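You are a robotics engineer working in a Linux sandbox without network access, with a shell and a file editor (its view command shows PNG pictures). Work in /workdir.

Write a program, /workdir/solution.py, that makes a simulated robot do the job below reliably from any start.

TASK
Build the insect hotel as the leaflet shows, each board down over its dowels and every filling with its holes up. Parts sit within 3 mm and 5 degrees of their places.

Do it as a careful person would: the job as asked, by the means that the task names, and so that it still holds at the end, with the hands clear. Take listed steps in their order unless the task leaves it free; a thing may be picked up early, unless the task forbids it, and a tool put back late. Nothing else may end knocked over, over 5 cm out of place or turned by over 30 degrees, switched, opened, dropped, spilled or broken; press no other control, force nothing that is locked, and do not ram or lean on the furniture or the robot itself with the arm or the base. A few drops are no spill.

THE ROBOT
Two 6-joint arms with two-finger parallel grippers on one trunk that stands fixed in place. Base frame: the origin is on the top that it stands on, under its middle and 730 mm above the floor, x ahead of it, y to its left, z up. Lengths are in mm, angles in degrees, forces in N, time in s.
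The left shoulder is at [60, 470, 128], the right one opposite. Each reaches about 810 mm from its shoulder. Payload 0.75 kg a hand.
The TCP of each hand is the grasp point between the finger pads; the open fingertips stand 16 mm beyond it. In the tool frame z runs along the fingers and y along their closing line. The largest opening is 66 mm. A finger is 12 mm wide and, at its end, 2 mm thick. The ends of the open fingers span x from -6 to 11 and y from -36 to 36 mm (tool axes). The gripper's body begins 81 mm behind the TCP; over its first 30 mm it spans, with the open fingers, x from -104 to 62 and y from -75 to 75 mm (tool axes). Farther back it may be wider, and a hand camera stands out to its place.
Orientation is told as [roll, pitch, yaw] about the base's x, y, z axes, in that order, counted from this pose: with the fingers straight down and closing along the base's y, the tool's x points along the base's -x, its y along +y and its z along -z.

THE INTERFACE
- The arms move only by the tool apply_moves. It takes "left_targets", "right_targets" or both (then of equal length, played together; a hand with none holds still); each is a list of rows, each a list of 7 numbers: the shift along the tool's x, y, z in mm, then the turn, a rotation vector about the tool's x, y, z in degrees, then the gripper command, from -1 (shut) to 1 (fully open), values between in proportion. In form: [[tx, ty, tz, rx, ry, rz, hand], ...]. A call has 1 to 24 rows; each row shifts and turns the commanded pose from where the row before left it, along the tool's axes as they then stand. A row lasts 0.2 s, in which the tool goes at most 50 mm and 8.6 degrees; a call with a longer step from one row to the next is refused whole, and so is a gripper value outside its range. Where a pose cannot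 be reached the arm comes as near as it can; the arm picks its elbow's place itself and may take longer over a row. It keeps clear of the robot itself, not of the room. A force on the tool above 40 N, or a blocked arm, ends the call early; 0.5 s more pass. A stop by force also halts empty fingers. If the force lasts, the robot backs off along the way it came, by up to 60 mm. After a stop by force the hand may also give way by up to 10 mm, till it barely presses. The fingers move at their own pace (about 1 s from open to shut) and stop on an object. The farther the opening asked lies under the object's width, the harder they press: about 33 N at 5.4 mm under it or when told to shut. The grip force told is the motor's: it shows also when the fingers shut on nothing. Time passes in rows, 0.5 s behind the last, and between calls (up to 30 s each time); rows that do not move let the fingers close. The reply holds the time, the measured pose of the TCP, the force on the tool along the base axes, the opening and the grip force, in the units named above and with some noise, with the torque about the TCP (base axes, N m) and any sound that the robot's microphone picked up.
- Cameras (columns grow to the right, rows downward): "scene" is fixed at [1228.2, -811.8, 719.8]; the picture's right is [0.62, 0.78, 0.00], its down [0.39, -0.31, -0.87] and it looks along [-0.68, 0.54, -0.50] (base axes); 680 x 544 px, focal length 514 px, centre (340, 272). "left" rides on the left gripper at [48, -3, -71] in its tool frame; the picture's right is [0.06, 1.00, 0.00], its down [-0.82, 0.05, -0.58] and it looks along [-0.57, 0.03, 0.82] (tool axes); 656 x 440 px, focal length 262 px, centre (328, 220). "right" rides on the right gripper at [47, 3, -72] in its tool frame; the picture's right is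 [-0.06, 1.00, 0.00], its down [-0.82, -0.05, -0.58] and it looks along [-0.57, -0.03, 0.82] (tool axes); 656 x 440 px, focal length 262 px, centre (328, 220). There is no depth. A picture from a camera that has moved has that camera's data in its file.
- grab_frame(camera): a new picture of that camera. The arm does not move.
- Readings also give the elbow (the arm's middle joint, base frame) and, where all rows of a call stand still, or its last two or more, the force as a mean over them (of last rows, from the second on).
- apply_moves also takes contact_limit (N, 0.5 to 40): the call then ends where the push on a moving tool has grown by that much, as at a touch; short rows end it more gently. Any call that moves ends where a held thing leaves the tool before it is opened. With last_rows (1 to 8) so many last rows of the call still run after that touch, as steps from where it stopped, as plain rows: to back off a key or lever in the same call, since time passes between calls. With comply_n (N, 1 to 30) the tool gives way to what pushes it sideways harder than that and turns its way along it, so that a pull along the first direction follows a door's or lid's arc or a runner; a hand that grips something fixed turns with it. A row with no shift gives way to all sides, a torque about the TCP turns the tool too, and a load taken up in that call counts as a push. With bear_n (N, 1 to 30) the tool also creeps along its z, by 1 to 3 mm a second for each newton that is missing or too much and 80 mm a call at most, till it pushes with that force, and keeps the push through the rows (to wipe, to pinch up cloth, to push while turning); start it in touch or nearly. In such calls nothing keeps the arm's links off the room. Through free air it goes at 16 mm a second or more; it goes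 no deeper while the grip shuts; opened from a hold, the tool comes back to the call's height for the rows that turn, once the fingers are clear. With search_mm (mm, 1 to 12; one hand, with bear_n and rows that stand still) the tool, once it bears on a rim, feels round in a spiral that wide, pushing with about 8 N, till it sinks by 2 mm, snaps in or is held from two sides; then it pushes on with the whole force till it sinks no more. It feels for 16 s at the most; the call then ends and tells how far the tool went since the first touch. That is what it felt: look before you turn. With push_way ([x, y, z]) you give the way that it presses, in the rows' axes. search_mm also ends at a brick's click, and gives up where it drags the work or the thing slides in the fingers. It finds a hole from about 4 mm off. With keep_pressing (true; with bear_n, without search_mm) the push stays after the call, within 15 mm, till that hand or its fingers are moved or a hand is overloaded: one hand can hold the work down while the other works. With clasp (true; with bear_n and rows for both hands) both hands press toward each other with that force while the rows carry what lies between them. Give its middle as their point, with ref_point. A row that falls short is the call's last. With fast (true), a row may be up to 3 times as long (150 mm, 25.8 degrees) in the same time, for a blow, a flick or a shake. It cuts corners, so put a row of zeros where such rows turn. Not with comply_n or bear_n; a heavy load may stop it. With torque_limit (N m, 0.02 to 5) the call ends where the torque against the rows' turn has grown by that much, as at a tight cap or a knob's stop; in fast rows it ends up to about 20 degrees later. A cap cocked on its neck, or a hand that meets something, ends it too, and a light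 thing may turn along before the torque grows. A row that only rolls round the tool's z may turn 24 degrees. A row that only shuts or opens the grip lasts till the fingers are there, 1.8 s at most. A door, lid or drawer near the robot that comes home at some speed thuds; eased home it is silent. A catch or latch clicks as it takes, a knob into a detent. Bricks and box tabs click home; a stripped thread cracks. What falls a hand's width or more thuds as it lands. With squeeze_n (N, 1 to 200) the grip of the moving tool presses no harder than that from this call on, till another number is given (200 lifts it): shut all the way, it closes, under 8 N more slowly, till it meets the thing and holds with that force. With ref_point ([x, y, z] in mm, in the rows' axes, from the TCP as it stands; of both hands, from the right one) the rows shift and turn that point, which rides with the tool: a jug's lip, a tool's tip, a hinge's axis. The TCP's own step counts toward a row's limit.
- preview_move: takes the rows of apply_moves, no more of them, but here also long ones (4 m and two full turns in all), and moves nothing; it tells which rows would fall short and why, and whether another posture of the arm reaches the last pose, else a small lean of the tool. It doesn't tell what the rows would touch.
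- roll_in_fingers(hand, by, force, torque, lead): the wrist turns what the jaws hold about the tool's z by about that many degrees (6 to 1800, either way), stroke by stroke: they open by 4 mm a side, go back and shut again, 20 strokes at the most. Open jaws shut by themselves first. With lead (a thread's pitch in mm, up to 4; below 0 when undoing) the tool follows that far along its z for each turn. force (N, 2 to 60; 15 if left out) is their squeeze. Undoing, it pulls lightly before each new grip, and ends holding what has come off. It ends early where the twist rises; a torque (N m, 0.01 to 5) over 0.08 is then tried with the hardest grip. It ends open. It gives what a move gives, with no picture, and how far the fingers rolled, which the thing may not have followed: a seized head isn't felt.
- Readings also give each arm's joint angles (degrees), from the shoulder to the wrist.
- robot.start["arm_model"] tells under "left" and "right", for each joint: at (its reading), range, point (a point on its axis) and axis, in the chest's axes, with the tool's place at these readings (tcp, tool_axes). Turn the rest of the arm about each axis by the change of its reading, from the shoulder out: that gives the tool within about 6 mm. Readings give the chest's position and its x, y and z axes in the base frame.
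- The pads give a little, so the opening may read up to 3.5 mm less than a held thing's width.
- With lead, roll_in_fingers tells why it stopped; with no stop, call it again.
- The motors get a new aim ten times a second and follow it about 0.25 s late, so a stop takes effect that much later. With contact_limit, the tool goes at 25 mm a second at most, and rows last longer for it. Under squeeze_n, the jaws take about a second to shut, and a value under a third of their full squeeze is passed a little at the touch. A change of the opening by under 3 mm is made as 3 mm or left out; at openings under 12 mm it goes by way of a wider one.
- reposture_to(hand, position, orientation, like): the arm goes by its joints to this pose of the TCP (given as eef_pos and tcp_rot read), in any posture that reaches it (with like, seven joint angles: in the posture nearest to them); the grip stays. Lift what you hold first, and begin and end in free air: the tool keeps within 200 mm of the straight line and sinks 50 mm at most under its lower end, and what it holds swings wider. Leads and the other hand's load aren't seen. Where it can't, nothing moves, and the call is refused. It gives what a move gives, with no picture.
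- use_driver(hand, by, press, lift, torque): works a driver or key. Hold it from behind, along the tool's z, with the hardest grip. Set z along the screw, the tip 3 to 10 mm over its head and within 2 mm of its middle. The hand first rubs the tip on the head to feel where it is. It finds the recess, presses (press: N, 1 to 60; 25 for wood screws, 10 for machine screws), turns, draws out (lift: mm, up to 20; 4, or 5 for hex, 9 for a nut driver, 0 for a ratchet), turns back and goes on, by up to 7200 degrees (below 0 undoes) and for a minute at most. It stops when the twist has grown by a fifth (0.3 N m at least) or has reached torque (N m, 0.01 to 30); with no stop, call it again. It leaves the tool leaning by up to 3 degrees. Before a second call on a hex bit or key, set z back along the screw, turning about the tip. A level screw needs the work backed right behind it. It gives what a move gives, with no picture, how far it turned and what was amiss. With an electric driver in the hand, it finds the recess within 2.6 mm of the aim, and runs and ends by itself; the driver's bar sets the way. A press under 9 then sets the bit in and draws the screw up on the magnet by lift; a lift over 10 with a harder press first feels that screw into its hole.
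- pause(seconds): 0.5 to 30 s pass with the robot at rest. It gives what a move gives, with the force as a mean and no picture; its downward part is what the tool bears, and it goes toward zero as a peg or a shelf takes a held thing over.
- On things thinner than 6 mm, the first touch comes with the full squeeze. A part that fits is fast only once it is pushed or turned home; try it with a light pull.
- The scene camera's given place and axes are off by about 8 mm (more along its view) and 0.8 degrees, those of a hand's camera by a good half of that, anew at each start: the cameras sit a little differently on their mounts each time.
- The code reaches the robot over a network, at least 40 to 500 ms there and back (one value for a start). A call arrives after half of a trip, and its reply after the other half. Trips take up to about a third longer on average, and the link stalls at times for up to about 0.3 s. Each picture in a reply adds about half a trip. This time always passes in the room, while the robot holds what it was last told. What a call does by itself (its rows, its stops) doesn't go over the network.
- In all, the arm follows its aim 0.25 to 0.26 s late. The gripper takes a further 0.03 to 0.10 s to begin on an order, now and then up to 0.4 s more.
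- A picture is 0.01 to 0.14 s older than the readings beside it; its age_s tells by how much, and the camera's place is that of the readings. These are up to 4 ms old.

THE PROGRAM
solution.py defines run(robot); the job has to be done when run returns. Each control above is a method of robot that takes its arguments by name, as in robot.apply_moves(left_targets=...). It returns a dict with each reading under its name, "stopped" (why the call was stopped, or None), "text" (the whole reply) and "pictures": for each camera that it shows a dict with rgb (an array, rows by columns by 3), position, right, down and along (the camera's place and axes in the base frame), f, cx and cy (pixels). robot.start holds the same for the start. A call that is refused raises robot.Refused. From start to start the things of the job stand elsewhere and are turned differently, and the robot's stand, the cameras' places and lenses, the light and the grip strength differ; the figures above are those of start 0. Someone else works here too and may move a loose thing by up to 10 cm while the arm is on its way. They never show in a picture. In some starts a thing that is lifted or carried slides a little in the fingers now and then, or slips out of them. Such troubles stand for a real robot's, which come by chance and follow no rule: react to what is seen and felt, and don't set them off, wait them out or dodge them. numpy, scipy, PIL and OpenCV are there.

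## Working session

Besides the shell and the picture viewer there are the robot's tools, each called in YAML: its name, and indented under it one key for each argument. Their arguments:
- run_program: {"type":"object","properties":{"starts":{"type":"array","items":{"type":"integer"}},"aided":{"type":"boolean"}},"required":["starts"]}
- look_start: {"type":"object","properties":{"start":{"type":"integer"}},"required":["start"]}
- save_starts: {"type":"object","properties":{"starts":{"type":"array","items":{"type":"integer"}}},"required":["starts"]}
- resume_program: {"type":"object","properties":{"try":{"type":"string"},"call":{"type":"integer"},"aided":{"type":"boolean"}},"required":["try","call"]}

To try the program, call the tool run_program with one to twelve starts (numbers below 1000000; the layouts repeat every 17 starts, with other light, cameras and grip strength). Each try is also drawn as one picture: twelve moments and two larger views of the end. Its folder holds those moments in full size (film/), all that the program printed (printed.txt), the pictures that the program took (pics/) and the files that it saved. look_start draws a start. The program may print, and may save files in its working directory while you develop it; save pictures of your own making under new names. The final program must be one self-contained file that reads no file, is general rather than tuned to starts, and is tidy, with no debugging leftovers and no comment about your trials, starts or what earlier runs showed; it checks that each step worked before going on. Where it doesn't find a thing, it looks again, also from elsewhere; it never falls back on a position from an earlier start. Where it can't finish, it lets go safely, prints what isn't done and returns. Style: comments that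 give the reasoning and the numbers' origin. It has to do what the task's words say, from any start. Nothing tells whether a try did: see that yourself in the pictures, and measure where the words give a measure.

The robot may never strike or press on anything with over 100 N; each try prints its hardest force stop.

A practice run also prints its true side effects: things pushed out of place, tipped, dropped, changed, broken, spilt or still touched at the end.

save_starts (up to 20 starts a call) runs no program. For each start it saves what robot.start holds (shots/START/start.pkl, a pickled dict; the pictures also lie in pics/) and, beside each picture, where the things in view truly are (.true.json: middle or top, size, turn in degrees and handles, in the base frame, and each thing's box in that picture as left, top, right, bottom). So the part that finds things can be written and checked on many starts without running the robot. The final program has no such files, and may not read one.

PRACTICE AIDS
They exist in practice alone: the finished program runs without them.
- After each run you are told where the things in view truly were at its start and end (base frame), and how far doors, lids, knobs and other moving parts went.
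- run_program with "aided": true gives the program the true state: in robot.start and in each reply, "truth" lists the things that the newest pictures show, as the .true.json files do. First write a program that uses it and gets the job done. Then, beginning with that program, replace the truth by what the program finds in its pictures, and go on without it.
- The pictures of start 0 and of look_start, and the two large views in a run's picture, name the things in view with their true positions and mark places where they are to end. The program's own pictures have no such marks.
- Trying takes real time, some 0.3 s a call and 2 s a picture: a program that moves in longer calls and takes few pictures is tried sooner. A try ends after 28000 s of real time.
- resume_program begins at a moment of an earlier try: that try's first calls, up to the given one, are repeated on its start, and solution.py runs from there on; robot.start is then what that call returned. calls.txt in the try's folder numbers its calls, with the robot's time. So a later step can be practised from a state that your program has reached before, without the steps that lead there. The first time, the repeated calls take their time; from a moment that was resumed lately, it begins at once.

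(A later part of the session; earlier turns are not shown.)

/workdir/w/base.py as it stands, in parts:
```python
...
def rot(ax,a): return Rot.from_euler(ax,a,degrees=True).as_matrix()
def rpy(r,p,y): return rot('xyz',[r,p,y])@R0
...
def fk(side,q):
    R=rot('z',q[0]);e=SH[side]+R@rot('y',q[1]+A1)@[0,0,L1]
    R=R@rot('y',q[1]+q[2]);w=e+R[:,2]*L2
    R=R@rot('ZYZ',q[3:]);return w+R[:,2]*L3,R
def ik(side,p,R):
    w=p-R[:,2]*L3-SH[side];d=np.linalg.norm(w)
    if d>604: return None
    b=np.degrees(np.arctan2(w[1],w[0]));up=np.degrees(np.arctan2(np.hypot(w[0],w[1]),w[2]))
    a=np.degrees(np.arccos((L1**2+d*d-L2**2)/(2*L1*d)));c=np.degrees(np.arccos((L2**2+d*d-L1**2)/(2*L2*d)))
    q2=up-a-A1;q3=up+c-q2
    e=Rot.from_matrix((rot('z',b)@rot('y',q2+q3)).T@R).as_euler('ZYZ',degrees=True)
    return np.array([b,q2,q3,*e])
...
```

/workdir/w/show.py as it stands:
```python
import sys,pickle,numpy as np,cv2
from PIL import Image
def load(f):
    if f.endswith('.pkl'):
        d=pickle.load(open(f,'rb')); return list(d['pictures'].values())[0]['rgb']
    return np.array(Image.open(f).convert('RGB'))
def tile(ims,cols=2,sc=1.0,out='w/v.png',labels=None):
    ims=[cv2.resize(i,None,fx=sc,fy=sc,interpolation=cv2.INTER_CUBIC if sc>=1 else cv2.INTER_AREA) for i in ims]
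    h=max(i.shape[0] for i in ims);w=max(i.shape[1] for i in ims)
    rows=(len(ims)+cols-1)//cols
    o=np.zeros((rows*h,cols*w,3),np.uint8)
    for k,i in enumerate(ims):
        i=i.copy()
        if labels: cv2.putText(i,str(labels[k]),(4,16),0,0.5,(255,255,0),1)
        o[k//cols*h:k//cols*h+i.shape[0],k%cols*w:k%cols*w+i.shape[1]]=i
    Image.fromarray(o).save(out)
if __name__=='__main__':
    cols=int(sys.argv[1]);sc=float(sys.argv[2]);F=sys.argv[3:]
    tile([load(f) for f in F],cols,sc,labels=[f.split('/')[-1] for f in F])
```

```bash
cd /workdir; cat > w/t3.py <<'E'
import sys; sys.path.insert(0,'w')
from base import *
log=pickle.load(open('runs/005_start0/log.pkl','rb'))
for side in ('right','left'):
    print(side)
    prev=None
    for k,(s,tag,q,r) in enumerate(log):
        if s!=side: continue
        m=ik(s,np.array(r[s+'_eef_pos']),rpy(*r[s+'_tcp_rot']))
        if tag=='tri' and side=='right' and k%2==0 or tag!='tri' and side=='right' or side=='left' and tag=='tri' and k%3==0:
            print(tag,'dq',(q-prev[0]).round(1) if prev else '','dm',(m-prev[1]).round(2) if prev else '','e',(m-q).round(2))
        prev=(q,m)
E
python3 w/t3.py; python3 -c "import matplotlib; print(matplotlib.__version__)"
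```

```text
right
tri dq  dm  e [ 0.16  0.03  0.26 -0.8   0.41  0.28]
tri dq [ 0.2  0.2 -0.2  0.2  0.2  0.3] dm [ 0.17  0.09  0.11  0.3  -0.1   0.27] e [ 0.13 -0.33  0.76 -0.99 -0.22  0.34]
tri dq [ 0.2  0.2 -0.2  0.2  0.2  0.2] dm [ 0.23  0.05 -0.08  0.21  0.13  0.23] e [ 0.16 -0.24  0.52 -1.17 -0.07  0.36]
tri dq [ 0.2  0.2 -0.2  0.2  0.2  0.2] dm [ 0.19  0.02 -0.04  0.3   0.    0.19] e [ 0.15 -0.24  0.62 -1.25 -0.39  0.35]
tri dq [ 0.2  0.2 -0.2  0.2  0.2  0.2] dm [ 0.09  0.3  -0.27  0.71  0.24 -0.11] e [ 0.01 -0.07  0.5  -1.02 -0.26  0.11]
tri dq [ 0.2  0.2 -0.2  0.2  0.2  0.2] dm [ 0.23  0.37 -0.31  0.23  0.32  0.23] e [ 0.1  -0.03  0.43 -1.26 -0.16  0.31]
tri dq [-0.2 -0.2  0.2 -0.2 -0.2 -0.2] dm [-0.15 -0.05  0.15 -0.22 -0.29 -0.15] e [ 0.45  0.45  0.02 -0.89  0.08  0.55]
tri dq [-0.2 -0.2  0.2 -0.2 -0.2 -0.2] dm [-0.22 -0.05  0.12 -0.31 -0.06 -0.23] e [ 0.38  0.93 -0.45 -0.71  0.59  0.58]
tri dq [-0.2 -0.2  0.2 -0.2 -0.2 -0.2] dm [-0.15 -0.08  0.57 -0.51 -0.57 -0.15] e [ 0.39  1.37 -0.21 -0.74  0.13  0.58]
tri dq [-0.2 -0.2  0.2 -0.2 -0.2 -0.2] dm [-0.2   0.01  0.1  -0.21 -0.21 -0.2 ] e [ 0.56  1.89 -0.53 -0.85  0.45  0.66]
tri dq [-0.2 -0.2  0.2 -0.2 -0.2 -0.2] dm [-0.3  -0.27  0.9  -0.32 -0.93 -0.28] e [ 0.46  2.2  -0.06 -0.88 -0.03  0.59]
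tri dq [-0.2 -0.2  0.2 -0.2 -0.2 -0.2] dm [-0.32 -0.19  0.16 -0.21 -0.28 -0.31] e [ 0.35  2.36 -0.37 -0.6   0.21  0.49]
tri dq [-0.2 -0.2  0.2 -0.2 -0.2 -0.2] dm [-0.2  -0.09  0.03 -0.51 -0.05 -0.28] e [ 0.51  2.32 -0.32 -0.91  0.28  0.59]
tri dq [-0.2 -0.2  0.2 -0.2 -0.2 -0.2] dm [-0.32 -0.03 -0.04 -0.    0.06 -0.22] e [ 0.42  2.43 -0.49 -0.72  0.51  0.53]
tri dq [-0.2 -0.2  0.2 -0.2 -0.2 -0.2] dm [-0.28 -0.27  0.28 -0.2  -0.33 -0.26] e [ 0.38  2.4  -0.64 -0.61  0.57  0.52]
tri dq [-0.2 -0.2  0.2 -0.2 -0.2 -0.2] dm [-0.31 -0.19  0.18 -0.09 -0.21 -0.3 ] e [ 0.38  2.56 -0.78 -0.51  0.68  0.16]
tri dq [ 0.2  0.2 -0.2  0.2  0.2  0.2] dm [ 0.33  0.    0.03 -0.   -0.01  0.43] e [ 0.18  1.97 -0.11 -1.    0.04  0.07]
tri dq [ 0.2  0.2 -0.2  0.2  0.2  0.2] dm [ 0.37 -0.05 -0.    0.1   0.07  0.36] e [ 0.21  1.37  0.43 -1.31 -0.26  0.18]
tri dq [ 0.2  0.2 -0.2  0.2  0.2  0.3] dm [ 0.29  0.09 -0.88  0.1   0.8   0.25] e [ 0.11  0.98 -0.17 -1.21  0.35  0.01]
tri dq [ 0.2  0.2 -0.2  0.2  0.2  0.2] dm [ 0.12  0.07 -0.14  0.6   0.09  0.19] e [ 0.01  0.45  0.28 -0.9  -0.15 -0.03]
tri dq [ 0.2  0.2 -0.2  0.2  0.2  0.2] dm [ 0.13  0.02 -0.17  0.4   0.25  0.11] e [ 0.03  0.01  0.51 -1.   -0.22 -0.03]
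rnd dq [ 0.8 -1.2 -2.3 -2.9  1.9  2.5] dm [ 0.97  0.03 -2.71 -2.7   2.35  2.62] e [ 0.18  1.19  0.09 -0.8   0.25  0.11]
hold dq [0. 0. 0. 0. 0. 0.] dm [ 0.01 -0.03 -0.11 -0.    0.03 -0.09] e [ 0.2   1.16 -0.02 -0.81  0.28  0.02]
rnd dq [ 0.6  1.4  4.5  4.8 -4.9 -0.3] dm [ 0.54  0.12  4.09  4.28 -4.79  0.21] e [ 0.18 -0.09 -0.4  -1.33  0.35  0.57]
rnd dq [-4.2  0.9 -3.8  0.3  3.2 -3.3] dm [-3.89  0.7  -2.5   0.54  2.35 -3.69] e [ 0.47 -0.32  0.9  -1.08 -0.53  0.23]
rnd dq [-0.  -3.   2.5 -1.3  0.4  0.5] dm [-0.   -0.54  1.4  -1.02  0.72  0.34] e [ 0.49  2.17 -0.18 -0.8  -0.26  0.06]
rnd dq [5.8 4.3 0.1 0.  0.4 0. ] dm [ 5.45  2.22 -0.17 -0.31  0.84  0.26] e [ 0.13  0.11 -0.42 -1.13  0.15  0.28]
rnd dq [-1.7 -2.3 -1.9 -1.   1.2  3.3] dm [-1.32 -0.02 -0.93 -0.59  0.69  2.97] e [ 0.46  2.36  0.53 -0.73 -0.36 -0.02]
hold dq [0. 0. 0. 0. 0. 0.] dm [-0.02 -0.04 -0.12 -0.01  0.07 -0.02] e [ 0.44  2.32  0.41 -0.74 -0.3  -0.04]
rnd dq [-2.2  0.2  0.1  0.7 -3.3 -3.3] dm [-2.12 -0.01 -0.59  0.22 -2.24 -2.49] e [ 0.5   2.08 -0.24 -1.17  0.77  0.72]
rnd dq [-0.8  0.3 -1.2  1.4  2.7 -0.9] dm [-0.76 -0.06 -0.99  1.47  2.06 -0.98] e [ 0.53  1.76 -0.04 -1.13  0.13  0.66]
rnd dq [ 3.9 -2.8  1.3 -4.1 -2.   3.3] dm [ 3.46 -2.06  0.87 -3.49 -1.64  2.74] e [ 0.1   2.52 -0.43 -0.53  0.51  0.05]
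rnd dq [-4.9  1.7 -0.7 -0.4  0.8 -3. ] dm [-4.53 -0.21 -0.01 -0.67  0.19 -2.53] e [ 0.51  0.58  0.25 -0.84 -0.07  0.51]
rnd dq [ 3.7 -1.   3.7  1.6 -2.8  2. ] dm [ 3.29 -0.1   3.01  1.49 -2.34  1.42] e [ 0.08  1.51 -0.46 -1.    0.43 -0.04]
hold dq [0. 0. 0. 0. 0. 0.] dm [ 0.07 -0.04  0.09 -0.   -0.05  0.07] e [ 0.15  1.46 -0.36 -1.    0.39  0.03]
rnd dq [-1.4  3.8 -2.2  0.4  3.1  2.2] dm [-1.05  2.33 -1.55  0.17  2.68  2.16] e [ 0.49  0.02  0.29 -1.19 -0.02 -0.01]
rnd dq [ 3.1 -2.5  1.3  0.4 -0.5 -1.3] dm [ 2.73  0.05  0.36  0.48 -0.15 -0.58] e [ 0.17  2.54 -0.63 -1.14  0.38  0.67]
rnd dq [-1.3  1.3  0.9 -2.3  1.2  0.8] dm [-1.06 -0.02  0.89 -1.7   0.91  0.33] e [ 0.4   1.27 -0.61 -0.54  0.1   0.15]
rnd dq [ 1.4 -3.5 -0.3  5.2  1.4 -4.7] dm [ 1.1  -2.34  0.19  4.54  1.24 -4.08] e [ 0.09  2.41 -0.08 -1.19 -0.03  0.74]
rnd dq [-0.5  4.  -1.9 -4.5 -0.9  4.6] dm [-0.14  1.58 -1.41 -4.12 -0.89  4.13] e [ 0.42 -0.04  0.43 -0.82  0.01  0.22]
hold dq [0. 0. 0. 0. 0. 0.] dm [ 0.01  0.21 -0.22 -0.09  0.02  0.21] e [ 0.43  0.16  0.22 -0.9   0.03  0.43]
rnd dq [-3.7 -1.4 -0.2  4.2 -4.6 -1.1] dm [-3.69 -0.13 -0.11  3.79 -4.13 -1.18] e [ 0.48  1.45  0.29 -1.3   0.47  0.4 ]
rnd dq [-1.4  0.9 -2.1 -1.   2.8  1.2] dm [-1.49  0.11 -1.92 -0.5   2.11  0.88] e [ 0.42  0.66  0.51 -0.76 -0.26  0.09]
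rnd dq [ 0.2  0.6  0.3 -2.5 -0.5  0.2] dm [-0.05  0.01 -0.1  -2.31 -0.    0.13] e [ 0.14  0.05  0.16 -0.59  0.24 -0.  ]
rnd dq [ 1.2 -3.   4.1 -0.7 -1.8 -4.1] dm [ 1.   -0.67  3.35 -0.79 -1.49 -3.61] e [-0.01  2.38 -0.6  -0.67  0.58  0.45]
rnd dq [  2.    8.3  -5.1   2.  -36.1   0.7] dm [  2.04   5.83  -4.67   1.17 -36.33   0.8 ] e [ 0.07 -0.13 -0.17 -1.51  0.34  0.5 ]
hold dq [0. 0. 0. 0. 0. 0.] dm [ 0.06 -0.01  0.19 -0.05 -0.08  0.09] e [ 0.13 -0.14  0.02 -1.56  0.26  0.59]
rnd dq [ 0.2  2.  -2.2 -0.   1.8  2.6] dm [ 0.11  2.09 -1.62  0.13  1.44  2.08] e [-0.   -0.07  0.61 -1.39 -0.12  0.06]
rnd dq [-2.9 -2.8  2.7 -3.1  1.4 -2.6] dm [-2.5  -0.11  1.82 -2.63  1.41 -1.97] e [ 0.38  2.58 -0.28 -0.96 -0.09  0.69]
rnd dq [-0.8 -0.2 -4.2  3.7 -3.3  1.7] dm [-0.73 -0.62 -2.59  3.19 -3.33  1.38] e [ 0.46  2.17  1.28 -1.43 -0.12  0.35]
rnd dq [ 5.6 -1.2  3.9 -3.6  0.6 -1.6] dm [ 5.14 -0.51  1.86 -3.04  1.07 -1.52] e [ 0.    2.86 -0.79 -0.91  0.31  0.47]
rnd dq [ 0.2  3.2 -2.8  1.3  2.9  2.7] dm [ 0.23  0.24 -1.13  0.87  2.03  2.42] e [ 0.04 -0.15  0.86 -1.3  -0.56  0.18]
hold dq [0. 0. 0. 0. 0. 0.] dm [ 0.03  0.03 -0.04 -0.02  0.01  0.04] e [ 0.07 -0.11  0.82 -1.32 -0.55  0.22]
rnd dq [-2.8 -2.2  3.4  0.3 -4.1 -0. ] dm [-2.43 -0.21  2.65  0.2  -3.35  0.04] e [ 0.43  1.84  0.04 -1.4   0.18  0.27]
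rnd dq [ 0.9  3.1 -0.3  2.6  4.1 -3.8] dm [ 0.48  1.25 -0.21  2.61  3.9  -3.52] e [-0.03  0.02  0.17 -1.38  0.02  0.55]
rnd dq [-3.2 -1.4 -1.1 -3.5 -2.8  4. ] dm [-2.74  0.07 -0.84 -3.23 -2.36  3.48] e [ 0.38  1.53  0.39 -1.13  0.45  0.05]
rnd dq [ 2.6 -2.4 -0.9  2.1 -1.8  0.4] dm [ 2.24 -1.39 -0.83  2.03 -2.33  0.46] e [ 0.    2.51  0.5  -1.24 -0.04  0.08]
rnd dq [-0.  -0.9  1.2  2.7  3.  -4. ] dm [ 0.1  -0.85  0.37  2.7   3.18 -3.74] e [ 0.14  2.6  -0.36 -1.27  0.13  0.32]
hold dq [0. 0. 0. 0. 0. 0.] dm [-0.01 -0.09  0.12  0.14 -0.03 -0.1 ] e [ 0.13  2.51 -0.24 -1.14  0.1   0.22]
rnd dq [ 0.6  0.9 -1.  -2.3  2.2 -1.5] dm [ 0.46 -0.   -0.06 -1.85  1.92 -1.54] e [-0.02  1.56  0.68 -0.73 -0.21  0.17]
rnd dq [-1.   2.7 -2.  -1.3 -5.4  3.9] dm [-0.7   1.24 -2.31 -1.29 -4.39  3.4 ] e [ 0.31  0.06  0.37 -0.74  0.8  -0.35]
rnd dq [-0.6  0.6  1.5  3.1  4.2  1.1] dm [-0.57  0.48  0.91  2.42  3.19  1.72] e [ 0.37 -0.1  -0.2  -1.47 -0.23  0.23]
rnd dq [-1.6 -4.  -2.  -0.3 -0.8 -2.5] dm [-1.6  -1.66 -0.83  0.09 -0.53 -2.22] e [ 0.38  2.24  0.98 -1.11  0.03  0.52]
rnd dq [ 3.3  1.2  3.2 -2.5 -0.8  1.8] dm [ 2.92 -0.1   2.21 -2.41 -0.46  1.7 ] e [ 0.02  0.91 -0.01 -1.07  0.33  0.46]
hold dq [0. 0. 0. 0. 0. 0.] dm [ 0.07  0.    0.09 -0.11 -0.09  0.04] e [ 0.09  0.91  0.08 -1.17  0.24  0.5 ]
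rnd dq [-3.5  1.3 -2.6  2.1 -0.1  1.2] dm [-3.27  0.32 -2.06  2.24 -0.19  0.55] e [ 0.31 -0.07  0.59 -1.02  0.16 -0.14]
rnd dq [ 5.2  1.1  1.4  0.   0.7 -2. ] dm [ 5.03  1.04  0.84 -0.26  0.29 -1.23] e [ 0.12 -0.15  0.01 -1.32 -0.22  0.64]
rnd dq [-0.3 -3.7  1.8 -2.6 -1.7  2. ] dm [-0.1  -1.15  1.87 -2.11 -1.26  1.49] e [ 0.31  2.38  0.12 -0.84  0.18  0.1 ]
rnd dq [-2.6  1.8  0.2 -1.8  2.3 -1.2] dm [-2.55 -0.12  0.51 -1.79  1.53 -0.96] e [ 0.33  0.47  0.41 -0.86 -0.59  0.37]
left
tri dq [ 0.2  0.2 -0.2  0.2  0.2  0.2] dm [ 0.18  0.07 -0.04  0.1  -0.03  0.18] e [ 0.02 -0.86  0.84 -0.55 -0.33 -0.07]
tri dq [ 0.2  0.2 -0.2  0.2  0.2  0.2] dm [ 0.17  0.53 -0.61  0.41  0.67  0.16] e [-0.14 -0.53  0.33 -0.39 -0.11 -0.15]
tri dq [ 0.2  0.2 -0.2  0.2  0.2  0.2] dm [ 0.22 -0.    0.01  0.21  0.08  0.22] e [-0.11 -0.79  0.7  -0.72 -0.58 -0.02]
tri dq [ 0.2  0.2 -0.2  0.2  0.2  0.2] dm [ 0.33 -0.05  0.1   0.01 -0.06  0.32] e [-0.06 -0.78  0.52 -0.72 -0.42  0.05]
tri dq [-0.2 -0.2  0.2 -0.3 -0.2 -0.2] dm [-0.25 -0.01  0.2  -0.41 -0.27 -0.36] e [ 0.33  0.05 -0.17 -0.49  0.13  0.33]
tri dq [-0.2 -0.2  0.2 -0.2 -0.2 -0.2] dm [-0.21  0.03  0.64 -0.01 -0.77 -0.22] e [ 0.35  0.85 -0.28 -0.16  0.1   0.33]
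tri dq [-0.2 -0.2  0.2 -0.3 -0.2 -0.2] dm [-0.3  -0.07  0.67 -0.11 -0.6  -0.4 ] e [ 0.28  1.45 -0.18 -0.04  0.08  0.07]
tri dq [-0.2 -0.2  0.2 -0.2 -0.2 -0.2] dm [-0.22 -0.08  0.12 -0.31 -0.14 -0.21] e [ 0.33  2.05 -0.3  -0.21  0.24  0.16]
tri dq [-0.2 -0.2  0.2 -0.3 -0.2 -0.2] dm [-0.16 -0.45  0.51 -0.29 -0.67 -0.24] e [ 0.39  1.81 -0.23 -0.26  0.03  0.17]
tri dq [-0.2 -0.2  0.2 -0.2 -0.2 -0.3] dm [-0.19 -0.46  0.35 -0.38 -0.51 -0.15] e [ 0.23  1.85 -0.38 -0.09  0.16 -0.03]
tri dq [ 0.2  0.2 -0.2  0.2  0.2  0.2] dm [ 0.12 -0.07  0.04 -0.2  -0.06  0.24] e [ 0.03  1.74 -0.3  -0.43  0.2  -0.09]
tri dq [ 0.2  0.2 -0.3  0.2  0.2  0.2] dm [ 0.35 -0.01 -0.02 -0.    0.04  0.25] e [-0.04  0.86  0.48 -0.69 -0.3  -0.2 ]
tri dq [ 0.2  0.2 -0.2  0.2  0.2  0.2] dm [ 0.37  0.08 -0.72 -0.    0.55  0.35] e [ 0.04  0.12  0.26 -0.64 -0.15 -0.1 ]
tri dq [ 0.2  0.2 -0.2  0.2  0.2  0.2] dm [ 0.23  0.17 -0.51  0.2   0.45  0.22] e [-0.07 -0.46  0.21 -0.6  -0.05 -0.15]Traceback (most recent call last):
  File "<string>", line 1, in <module>
    import matplotlib; print(matplotlib.__version__)
    ^^^^^^^^^^^^^^^^^
ModuleNotFoundError: No module named 'matplotlib'
```

```bash
cd /workdir; cat > w/t3.py <<'E'
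import sys; sys.path.insert(0,'w')
from base import *
log=pickle.load(open('runs/005_start0/log.pkl','rb'))
s='right'
for k,(sd,tag,q,r) in enumerate(log[:41]):
    m=ik(s,np.array(r[s+'_eef_pos']),rpy(*r[s+'_tcp_rot']))
    j=np.array(r[s+'_joint angles'])[[0,1,3,4,5,6]]
    print((q-log[0][2])[0].round(2),j,(m-j).round(2),r[s+'_ft_force'],r[s+'_moment'])
print(log[0][2])
E
python3 w/t3.py
```

```text
0.0 [20.2 29.7 62.4 -0.8 88.7  0.2] [-0.04 -0.12  0.14  0.   -0.12  0.08] [-8.0, -3.2, -1.2] [0.0, 0.19, -0.02]
0.25 [20.4 29.7 62.3 -0.8 88.6  0.6] [ 0.06 -0.07  0.13  0.01 -0.05 -0.02] [-8.2, -2.0, -1.0] [-0.03, 0.04, -0.01]
0.5 [20.6 29.9 62.3 -0.5 88.6  0.8] [ 0.03 -0.18  0.24  0.01 -0.15  0.04] [-6.9, -2.3, -2.1] [-0.02, 0.0, 0.02]
0.75 [20.9 30.4 61.8 -0.4 89.   1.1] [ 0.03 -0.14  0.08  0.02 -0.03  0.04] [-9.4, -3.4, -2.4] [0.01, -0.16, 0.01]
1.0 [21.1 30.4 61.7 -0.1 89.1  1.3] [ 0.06 -0.09  0.1  -0.07 -0.    0.06] [-3.5, -1.6, -0.1] [-0.11, 0.05, -0.01]
1.25 [21.5 30.9 61.3 -0.1 89.4  1.6] [-0.04 -0.11  0.13  0.04 -0.12  0.06] [-7.7, -3.9, -3.1] [0.01, -0.2, 0.0]
1.5 [21.7 31.  61.2  0.2 89.4  1.8] [-0.05 -0.19  0.2   0.05 -0.12  0.05] [-5.6, -2.9, -1.0] [0.0, -0.08, 0.0]
1.75 [21.9 31.3 60.9  0.3 89.7  2.1] [ 0.02 -0.13  0.15 -0.03 -0.03  0.12] [-8.3, -4.2, -2.2] [0.04, -0.22, 0.04]
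2.0 [22.  31.5 60.7  1.  89.9  2.1] [ 0.01 -0.02  0.08 -0.02  0.01  0.01] [-8.8, -4.8, -1.9] [0.02, -0.17, 0.0]
2.25 [22.4 31.8 60.5  1.  90.2  2.5] [-0.03 -0.15  0.02  0.01 -0.02  0.07] [-7.3, -3.3, -1.7] [0.02, -0.09, 0.07]
2.5 [22.6 32.1 60.1  1.2 90.5  2.8] [ 0.   -0.08  0.11  0.04  0.01  0.01] [-7.5, -4.1, -2.2] [0.0, -0.19, 0.01]
2.25 [22.6 32.1 60.1  1.4 90.5  2.7] [-0.   -0.05  0.05 -0.07  0.04  0.01] [-5.6, -3.0, -1.4] [-0.02, -0.1, 0.0]
2.0 [22.5 32.1 60.1  1.1 90.4  2.5] [-0.05 -0.1   0.2   0.01 -0.15  0.05] [0.6, 0.4, 1.5] [0.0, 0.19, 0.0]
1.75 [22.1 32.1 60.1  1.1 90.4  2.2] [ 0.   -0.07  0.11  0.   -0.08  0.1 ] [-1.6, -0.3, 0.0] [0.01, 0.07, -0.03]
1.5 [21.9 32.1 60.1  0.8 90.4  2. ] [-0.02 -0.12  0.23 -0.01 -0.14  0.08] [-0.5, -0.1, 0.6] [-0.02, 0.1, -0.02]
1.25 [21.6 32.1 60.3  0.8 90.   1.7] [-0.07 -0.1   0.21 -0.03 -0.13  0.03] [3.9, 1.7, 1.8] [-0.01, 0.14, 0.02]
1.0 [21.4 32.1 60.8  0.3 89.5  1.5] [-0.01 -0.18  0.27 -0.04 -0.2   0.08] [6.5, 3.7, 1.1] [-0.04, 0.15, -0.03]
0.75 [21.3 32.1 61.  -0.2 89.4  1.4] [-0.04 -0.16  0.15  0.06 -0.08 -0.04] [7.6, 3.3, 2.3] [-0.02, 0.19, -0.05]
0.5 [21.1 32.1 61.1 -0.4 89.2  1.1] [-0.04 -0.16  0.15  0.05 -0.08  0.06] [9.0, 3.0, 1.8] [-0.01, 0.15, -0.03]
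0.25 [20.8 32.  61.4 -0.5 89.   0.8] [-0.04  0.03 -0.08 -0.06  0.06  0.07] [9.0, 3.2, 2.0] [-0.03, 0.17, -0.03]
0.0 [20.5 31.9 62.1 -0.8 88.2  0.5] [-0.04 -0.15  0.12 -0.08 -0.06  0.09] [9.2, 3.9, 0.5] [-0.04, 0.17, -0.02]
-0.25 [20.2 31.7 62.1 -0.9 88.2  0.2] [-0.03 -0.1   0.15  0.01 -0.04  0.1 ] [9.2, 3.3, 1.2] [0.03, 0.09, 0.02]
-0.5 [19.9 31.5 62.3 -1.1 87.9  0. ] [-0.05 -0.09  0.11 -0.   -0.02 -0.01] [10.3, 4.5, 1.6] [-0.02, 0.22, -0.02]
-0.75 [19.7 31.1 62.7 -1.4 87.6 -0.2] [ 0.01 -0.13  0.23 -0.01 -0.1   0.07] [10.5, 4.6, 1.0] [-0.04, 0.16, -0.02]
-1.0 [19.5 31.  62.8 -1.9 87.6 -0.4] [ 0.01 -0.13  0.16 -0.01 -0.15 -0.01] [4.5, 2.6, -1.4] [0.11, -0.08, -0.01]
-1.25 [19.2 30.7 63.1 -2.2 87.3 -0.8] [ 0.04 -0.18  0.23 -0.02 -0.18  0.05] [9.4, 3.6, 1.9] [-0.03, 0.15, 0.01]
-1.5 [18.9 30.6 63.1 -2.2 87.3 -1. ] [ 0.02 -0.11  0.19 -0.02 -0.12  0.03] [8.2, 2.7, 0.7] [0.05, 0.05, -0.02]
-1.75 [18.7 30.3 63.2 -2.4 87.1 -1.3] [-0.04 -0.09  0.17 -0.02 -0.04  0.08] [10.5, 4.6, 1.2] [-0.05, 0.19, 0.0]
-2.0 [18.4 30.1 63.5 -2.6 86.8 -1.5] [-0.02 -0.15  0.14 -0.01 -0.06  0.02] [9.8, 3.0, 1.4] [-0.02, 0.16, -0.01]
-2.25 [18.2 29.9 63.8 -2.9 86.6 -2.1] [-0.01 -0.1   0.02 -0.01 -0.03  0.06] [9.4, 3.7, 0.7] [-0.03, 0.16, -0.01]
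-2.5 [17.9 29.7 64.  -3.  86.3 -2.4] [-0.02 -0.09  0.   -0.01  0.05  0.06] [7.2, 2.5, 0.0] [0.03, 0.07, 0.0]
-2.25 [17.9 29.6 64.  -3.  86.3 -2.4] [-0.05 -0.08  0.13 -0.   -0.08  0.05] [8.3, 1.8, 0.8] [0.02, 0.06, 0.0]
-2.0 [18.2 29.6 64.  -3.  86.3 -2. ] [-0.02 -0.08  0.17 -0.   -0.09  0.07] [-0.7, -0.8, -1.6] [0.09, -0.12, 0.06]
-1.75 [18.4 29.6 64.  -2.9 86.4 -1.7] [-0.06 -0.13  0.21 -0.01 -0.06  0.03] [-0.2, -1.2, -1.3] [-0.02, -0.17, 0.01]
-1.5 [18.7 29.6 64.  -2.8 86.5 -1.4] [ 0.01 -0.18  0.21 -0.01 -0.09  0.08] [1.6, -0.9, -1.6] [-0.07, -0.1, 0.04]
-1.25 [18.8 29.6 63.8 -2.3 86.8 -1.2] [ 0.02 -0.16  0.18 -0.01 -0.08 -0.05] [-3.0, -1.5, -2.9] [-0.01, -0.22, -0.01]
-1.0 [19.1 29.6 63.  -2.2 87.5 -1. ] [ 0.01 -0.07  0.11 -0.01  0.02  0.01] [-6.0, -2.6, -3.0] [0.01, -0.2, 0.01]
-0.75 [19.4 29.6 63.  -2.  87.6 -0.7] [-0.   -0.16  0.2  -0.   -0.16 -0.01] [-0.7, -0.1, -0.4] [-0.03, 0.04, 0.0]
-0.5 [19.5 29.6 63.  -1.4 87.6 -0.6] [ 0.01 -0.1   0.06 -0.   -0.08  0.07] [-4.4, -1.8, -1.7] [-0.01, -0.13, -0.02]
-0.25 [19.9 29.6 62.9 -1.4 87.7 -0.2] [-0.   -0.06  0.06 -0.   -0.    0.06] [-7.0, -3.9, -3.6] [0.06, -0.18, 0.01]
0.0 [20.  29.6 62.7 -1.  88.  -0.1] [ 0.03 -0.04  0.09 -0.   -0.05  0.07] [-8.2, -2.9, -2.9] [0.03, -0.19, -0.01]
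[20.   29.55 62.28 -0.   88.17  0.  ]
```

```bash
cd /workdir; cat > w/t3.py <<'E'
import sys; sys.path.insert(0,'w')
from base import *
log=pickle.load(open('runs/005_start0/log.pkl','rb'))
s='right'
for k,(sd,tag,q,r) in enumerate(log[:41]):
    p,R=fk(s,q);B=rot('z',q[0])
    print((q-log[0][2])[0].round(2),(B.T@(r[s+'_eef_pos']-p)).round(1),(B.T@Rot.from_matrix(rpy(*r[s+'_tcp_rot'])@R.T).as_rotvec(degrees=True)).round(1),(B.T@r[s+'_ft_force']).round(1),(B.T@r[s+'_moment']).round(2))
E
python3 w/t3.py
```

```text
0.0 [-2.4 -1.4 -1.6] [-0.8  0.7 -0.1] [-8.6 -0.3 -1.2] [ 0.06  0.18 -0.02]
0.25 [-2.  -1.9 -0.5] [-1.   0.4 -0.1] [-8.4  1.  -1. ] [-0.01  0.05 -0.01]
0.5 [-2.1 -2.3 -1.1] [-1.   0.2 -0.2] [-7.3  0.3 -2.1] [-0.02  0.01  0.02]
0.75 [-1.4 -2.4 -1.5] [-1.1  0.4 -0.2] [-10.    0.2  -2.4] [-0.05 -0.15  0.01]
1.0 [-1.7 -2.7 -0.6] [-1.2  0.2 -0.2] [-3.8 -0.2 -0.1] [-0.08  0.09 -0.01]
1.25 [-1.  -2.7 -2.1] [-1.3  0.3 -0.2] [-8.6 -0.8 -3.1] [-0.06 -0.19  0.  ]
1.5 [-1.  -3.  -1.2] [-1.3 -0.  -0.2] [-6.3 -0.6 -1. ] [-0.03 -0.07  0.  ]
1.75 [-1.1 -3.6 -1.7] [-1.5  0.1 -0.2] [-9.3 -0.8 -2.2] [-0.04 -0.22  0.04]
2.0 [-0.9 -3.4 -2. ] [-1.   0.2 -0.1] [-10.   -1.2  -1.9] [-0.05 -0.17  0.  ]
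2.25 [-1.  -3.3 -1.4] [-1.3  0.1 -0.2] [-8.  -0.3 -1.7] [-0.02 -0.09  0.07]
2.5 [-1.  -3.5 -2.1] [-1.3  0.3 -0.2] [-8.5 -0.9 -2.2] [-0.07 -0.18  0.01]
2.25 [-0.8 -0.2 -2.9] [-0.9  0.5 -0.1] [-6.3 -0.7 -1.4] [-0.06 -0.08  0.  ]
2.0 [-0.3  0.8 -4.1] [-0.9  0.6 -0.1] [0.7 0.1 1.5] [0.07 0.18 0.  ]
1.75 [-0.1  0.8 -4.8] [-0.7  0.8 -0.2] [-1.6  0.3  0. ] [ 0.04  0.06 -0.03]
1.5 [-0.2  0.8 -5.8] [-0.7  1.1 -0.2] [-0.5  0.1  0.6] [ 0.02  0.1  -0.02]
1.25 [ 0.6  0.8 -7.8] [-0.5  1.1 -0.2] [4.3 0.2 1.8] [0.04 0.13 0.02]
1.0 [  0.6   0.8 -10.9] [-0.8  1.3 -0.2] [7.4 1.1 1.1] [ 0.02  0.15 -0.03]
0.75 [  0.4   1.3 -12.3] [-0.9  1.7 -0.1] [8.3 0.4 2.3] [ 0.05  0.18 -0.05]
0.5 [  0.8   1.9 -13.8] [-0.9  1.8 -0.1] [ 9.5 -0.3  1.8] [ 0.04  0.14 -0.03]
0.25 [  0.9   1.7 -15.7] [-0.8  2.2 -0.1] [ 9.6 -0.1  2. ] [ 0.03  0.17 -0.03]
0.0 [  0.8   1.  -18.9] [-0.9  2.1 -0.1] [10.   0.5  0.5] [ 0.02  0.17 -0.02]
-0.25 [  0.8   1.4 -18.6] [-0.7  2.2 -0.1] [ 9.8 -0.   1.2] [0.06 0.07 0.02]
-0.5 [  1.3   1.  -18.7] [-0.6  2.2 -0.1] [11.2  0.8  1.6] [ 0.05  0.21 -0.02]
-0.75 [  0.7   1.7 -18.3] [-0.7  2.1 -0.1] [11.4  0.9  1. ] [ 0.01  0.16 -0.02]
-1.0 [  0.9   1.3 -18.5] [-0.9  2.3 -0. ] [ 5.1  1.  -1.4] [ 0.08 -0.11 -0.01]
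-1.25 [  0.8   0.9 -18.2] [-1.   2.2  0. ] [10.1  0.4  1.9] [0.02 0.15 0.01]
-1.5 [  0.8   1.2 -18.6] [-0.7  2.4 -0.1] [ 8.6 -0.   0.7] [ 0.06  0.03 -0.02]
-1.75 [  1.1   1.3 -17.5] [-0.7  2.4 -0.1] [11.4  1.1  1.2] [0.01 0.2  0.  ]
-2.0 [  1.3   1.1 -17.5] [-0.6  2.3 -0.1] [10.2 -0.2  1.4] [ 0.03  0.16 -0.01]
-2.25 [  1.4   1.5 -18. ] [-0.7  2.4  0.2] [10.1  0.7  0.7] [ 0.02  0.16 -0.01]
-2.5 [  1.5   1.5 -18.2] [-0.5  2.5  0.2] [7.6 0.2 0. ] [0.05 0.06 0.  ]
-2.25 [  1.3  -1.7 -17.1] [-0.8  2.1  0.2] [ 8.5 -0.8  0.8] [0.04 0.05 0.  ]
-2.0 [  1.   -1.9 -16.4] [-1.   1.9  0.2] [-0.9 -0.5 -1.6] [ 0.05 -0.14  0.06]
-1.75 [  0.3  -3.2 -15.3] [-1.2  1.8  0.1] [-0.6 -1.1 -1.3] [-0.07 -0.16  0.01]
-1.5 [ -0.1  -2.7 -14. ] [-1.3  1.5  0.1] [ 1.2 -1.4 -1.6] [-0.1  -0.07  0.04]
-1.25 [ -0.6  -3.  -12.2] [-1.1  1.4  0.1] [-3.3 -0.5 -2.9] [-0.08 -0.21 -0.01]
-1.0 [-0.2 -3.2 -7.5] [-1.2  1.2  0.1] [-6.5 -0.5 -3. ] [-0.06 -0.19  0.01]
-0.75 [-0.4 -3.1 -6.3] [-1.3  0.8  0.2] [-0.7  0.1 -0.4] [-0.02  0.05  0.  ]
-0.5 [-0.4 -3.  -5.4] [-0.9  0.6  0.1] [-4.7 -0.2 -1.7] [-0.05 -0.12 -0.02]
-0.25 [-0.7 -2.7 -4.3] [-1.2  0.4  0.1] [-7.9 -1.3 -3.6] [-0.   -0.19  0.01]
0.0 [-1.1 -3.2 -2.7] [-1.   0.3  0.1] [-8.7  0.1 -2.9] [-0.04 -0.19 -0.01]
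```

```bash
cd /workdir; python3 w/show.py 5 0.55 runs/005_start0/c[012]?.pkl
```

```text
(no output)
```

View /workdir/w/v.png

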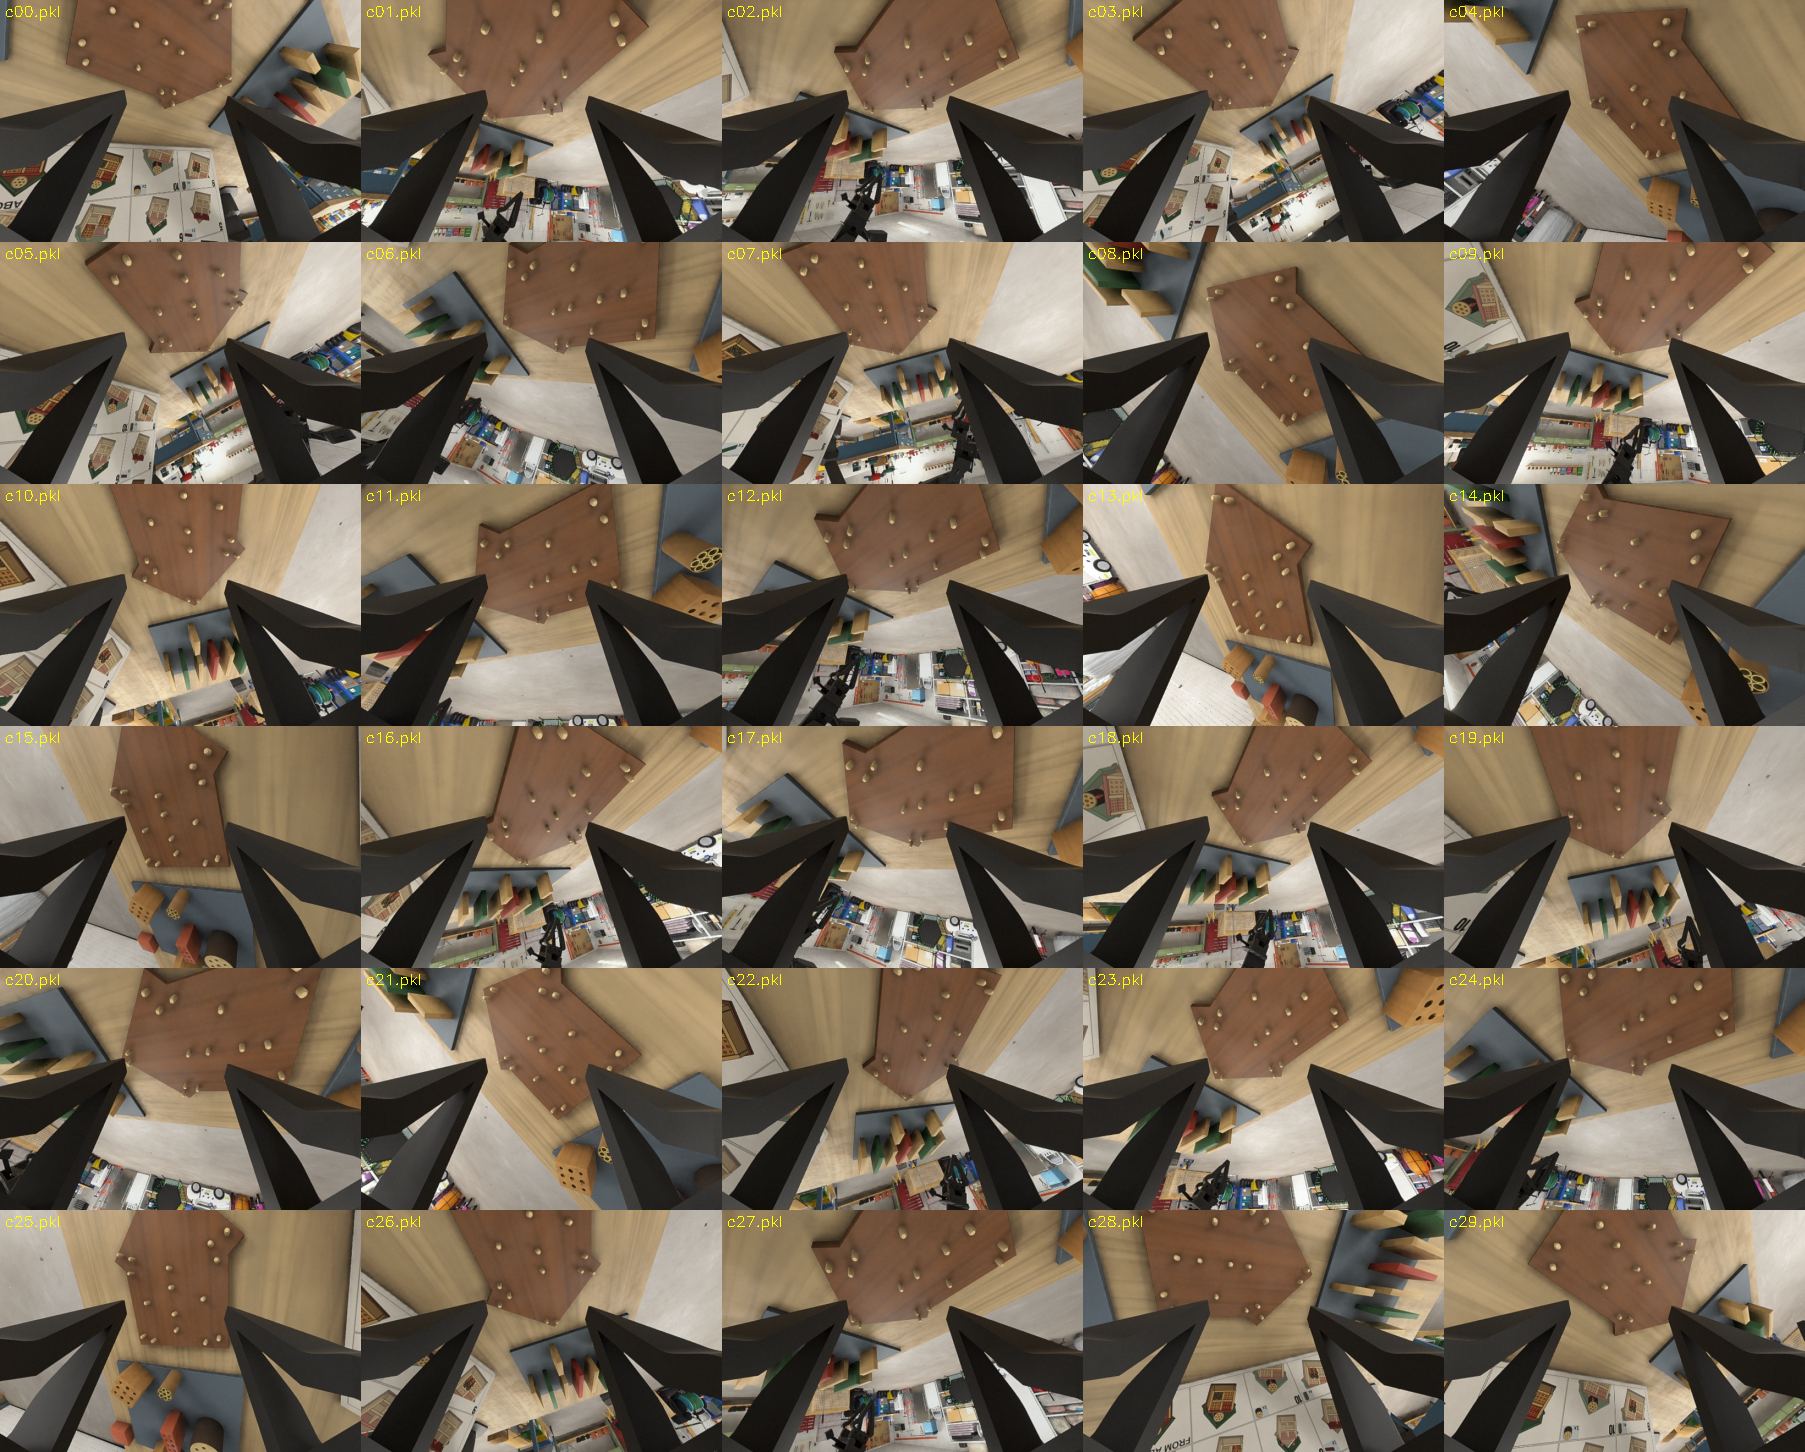

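```bash
cd /workdir; cat > w/t4.py <<'E'
import sys; sys.path.insert(0,'w')
from base import *
from show import *
ims=[]
for f in ('005_start0/c25','005_start0/c28'):
    c=pickle.load(open(f'runs/{f}.pkl','rb'))['pictures']['left']
    X,Y=np.meshgrid(np.arange(-150,150,1/3),np.arange(150,-150,-1/3))
    P=np.stack([X,Y,0*X+12],-1)@rot('z',-178).T+[498,23,0]-np.array(c['position'])
    z=P@np.array(c['along']);u=c['cx']+c['f']*(P@np.array(c['right']))/z;v=c['cy']+c['f']*(P@np.array(c['down']))/z
    ims.append(cv2.remap(c['rgb'],u.astype('f4'),v.astype('f4'),cv2.INTER_CUBIC))
a=load('runs/005_start0/c01.pkl');ims.append(cv2.resize(a[0:110,330:510],None,fx=5,fy=5,interpolation=cv2.INTER_CUBIC))
a=load('runs/005_start0/c27.pkl');ims.append(cv2.resize(a[0:110,150:330],None,fx=5,fy=5,interpolation=cv2.INTER_CUBIC))
tile(ims,2,1)
Image.open('w/v.png').crop((0,0,1800,1450)).save('w/v.png')
E
python3 w/t4.py
```

```text
(no output)
```

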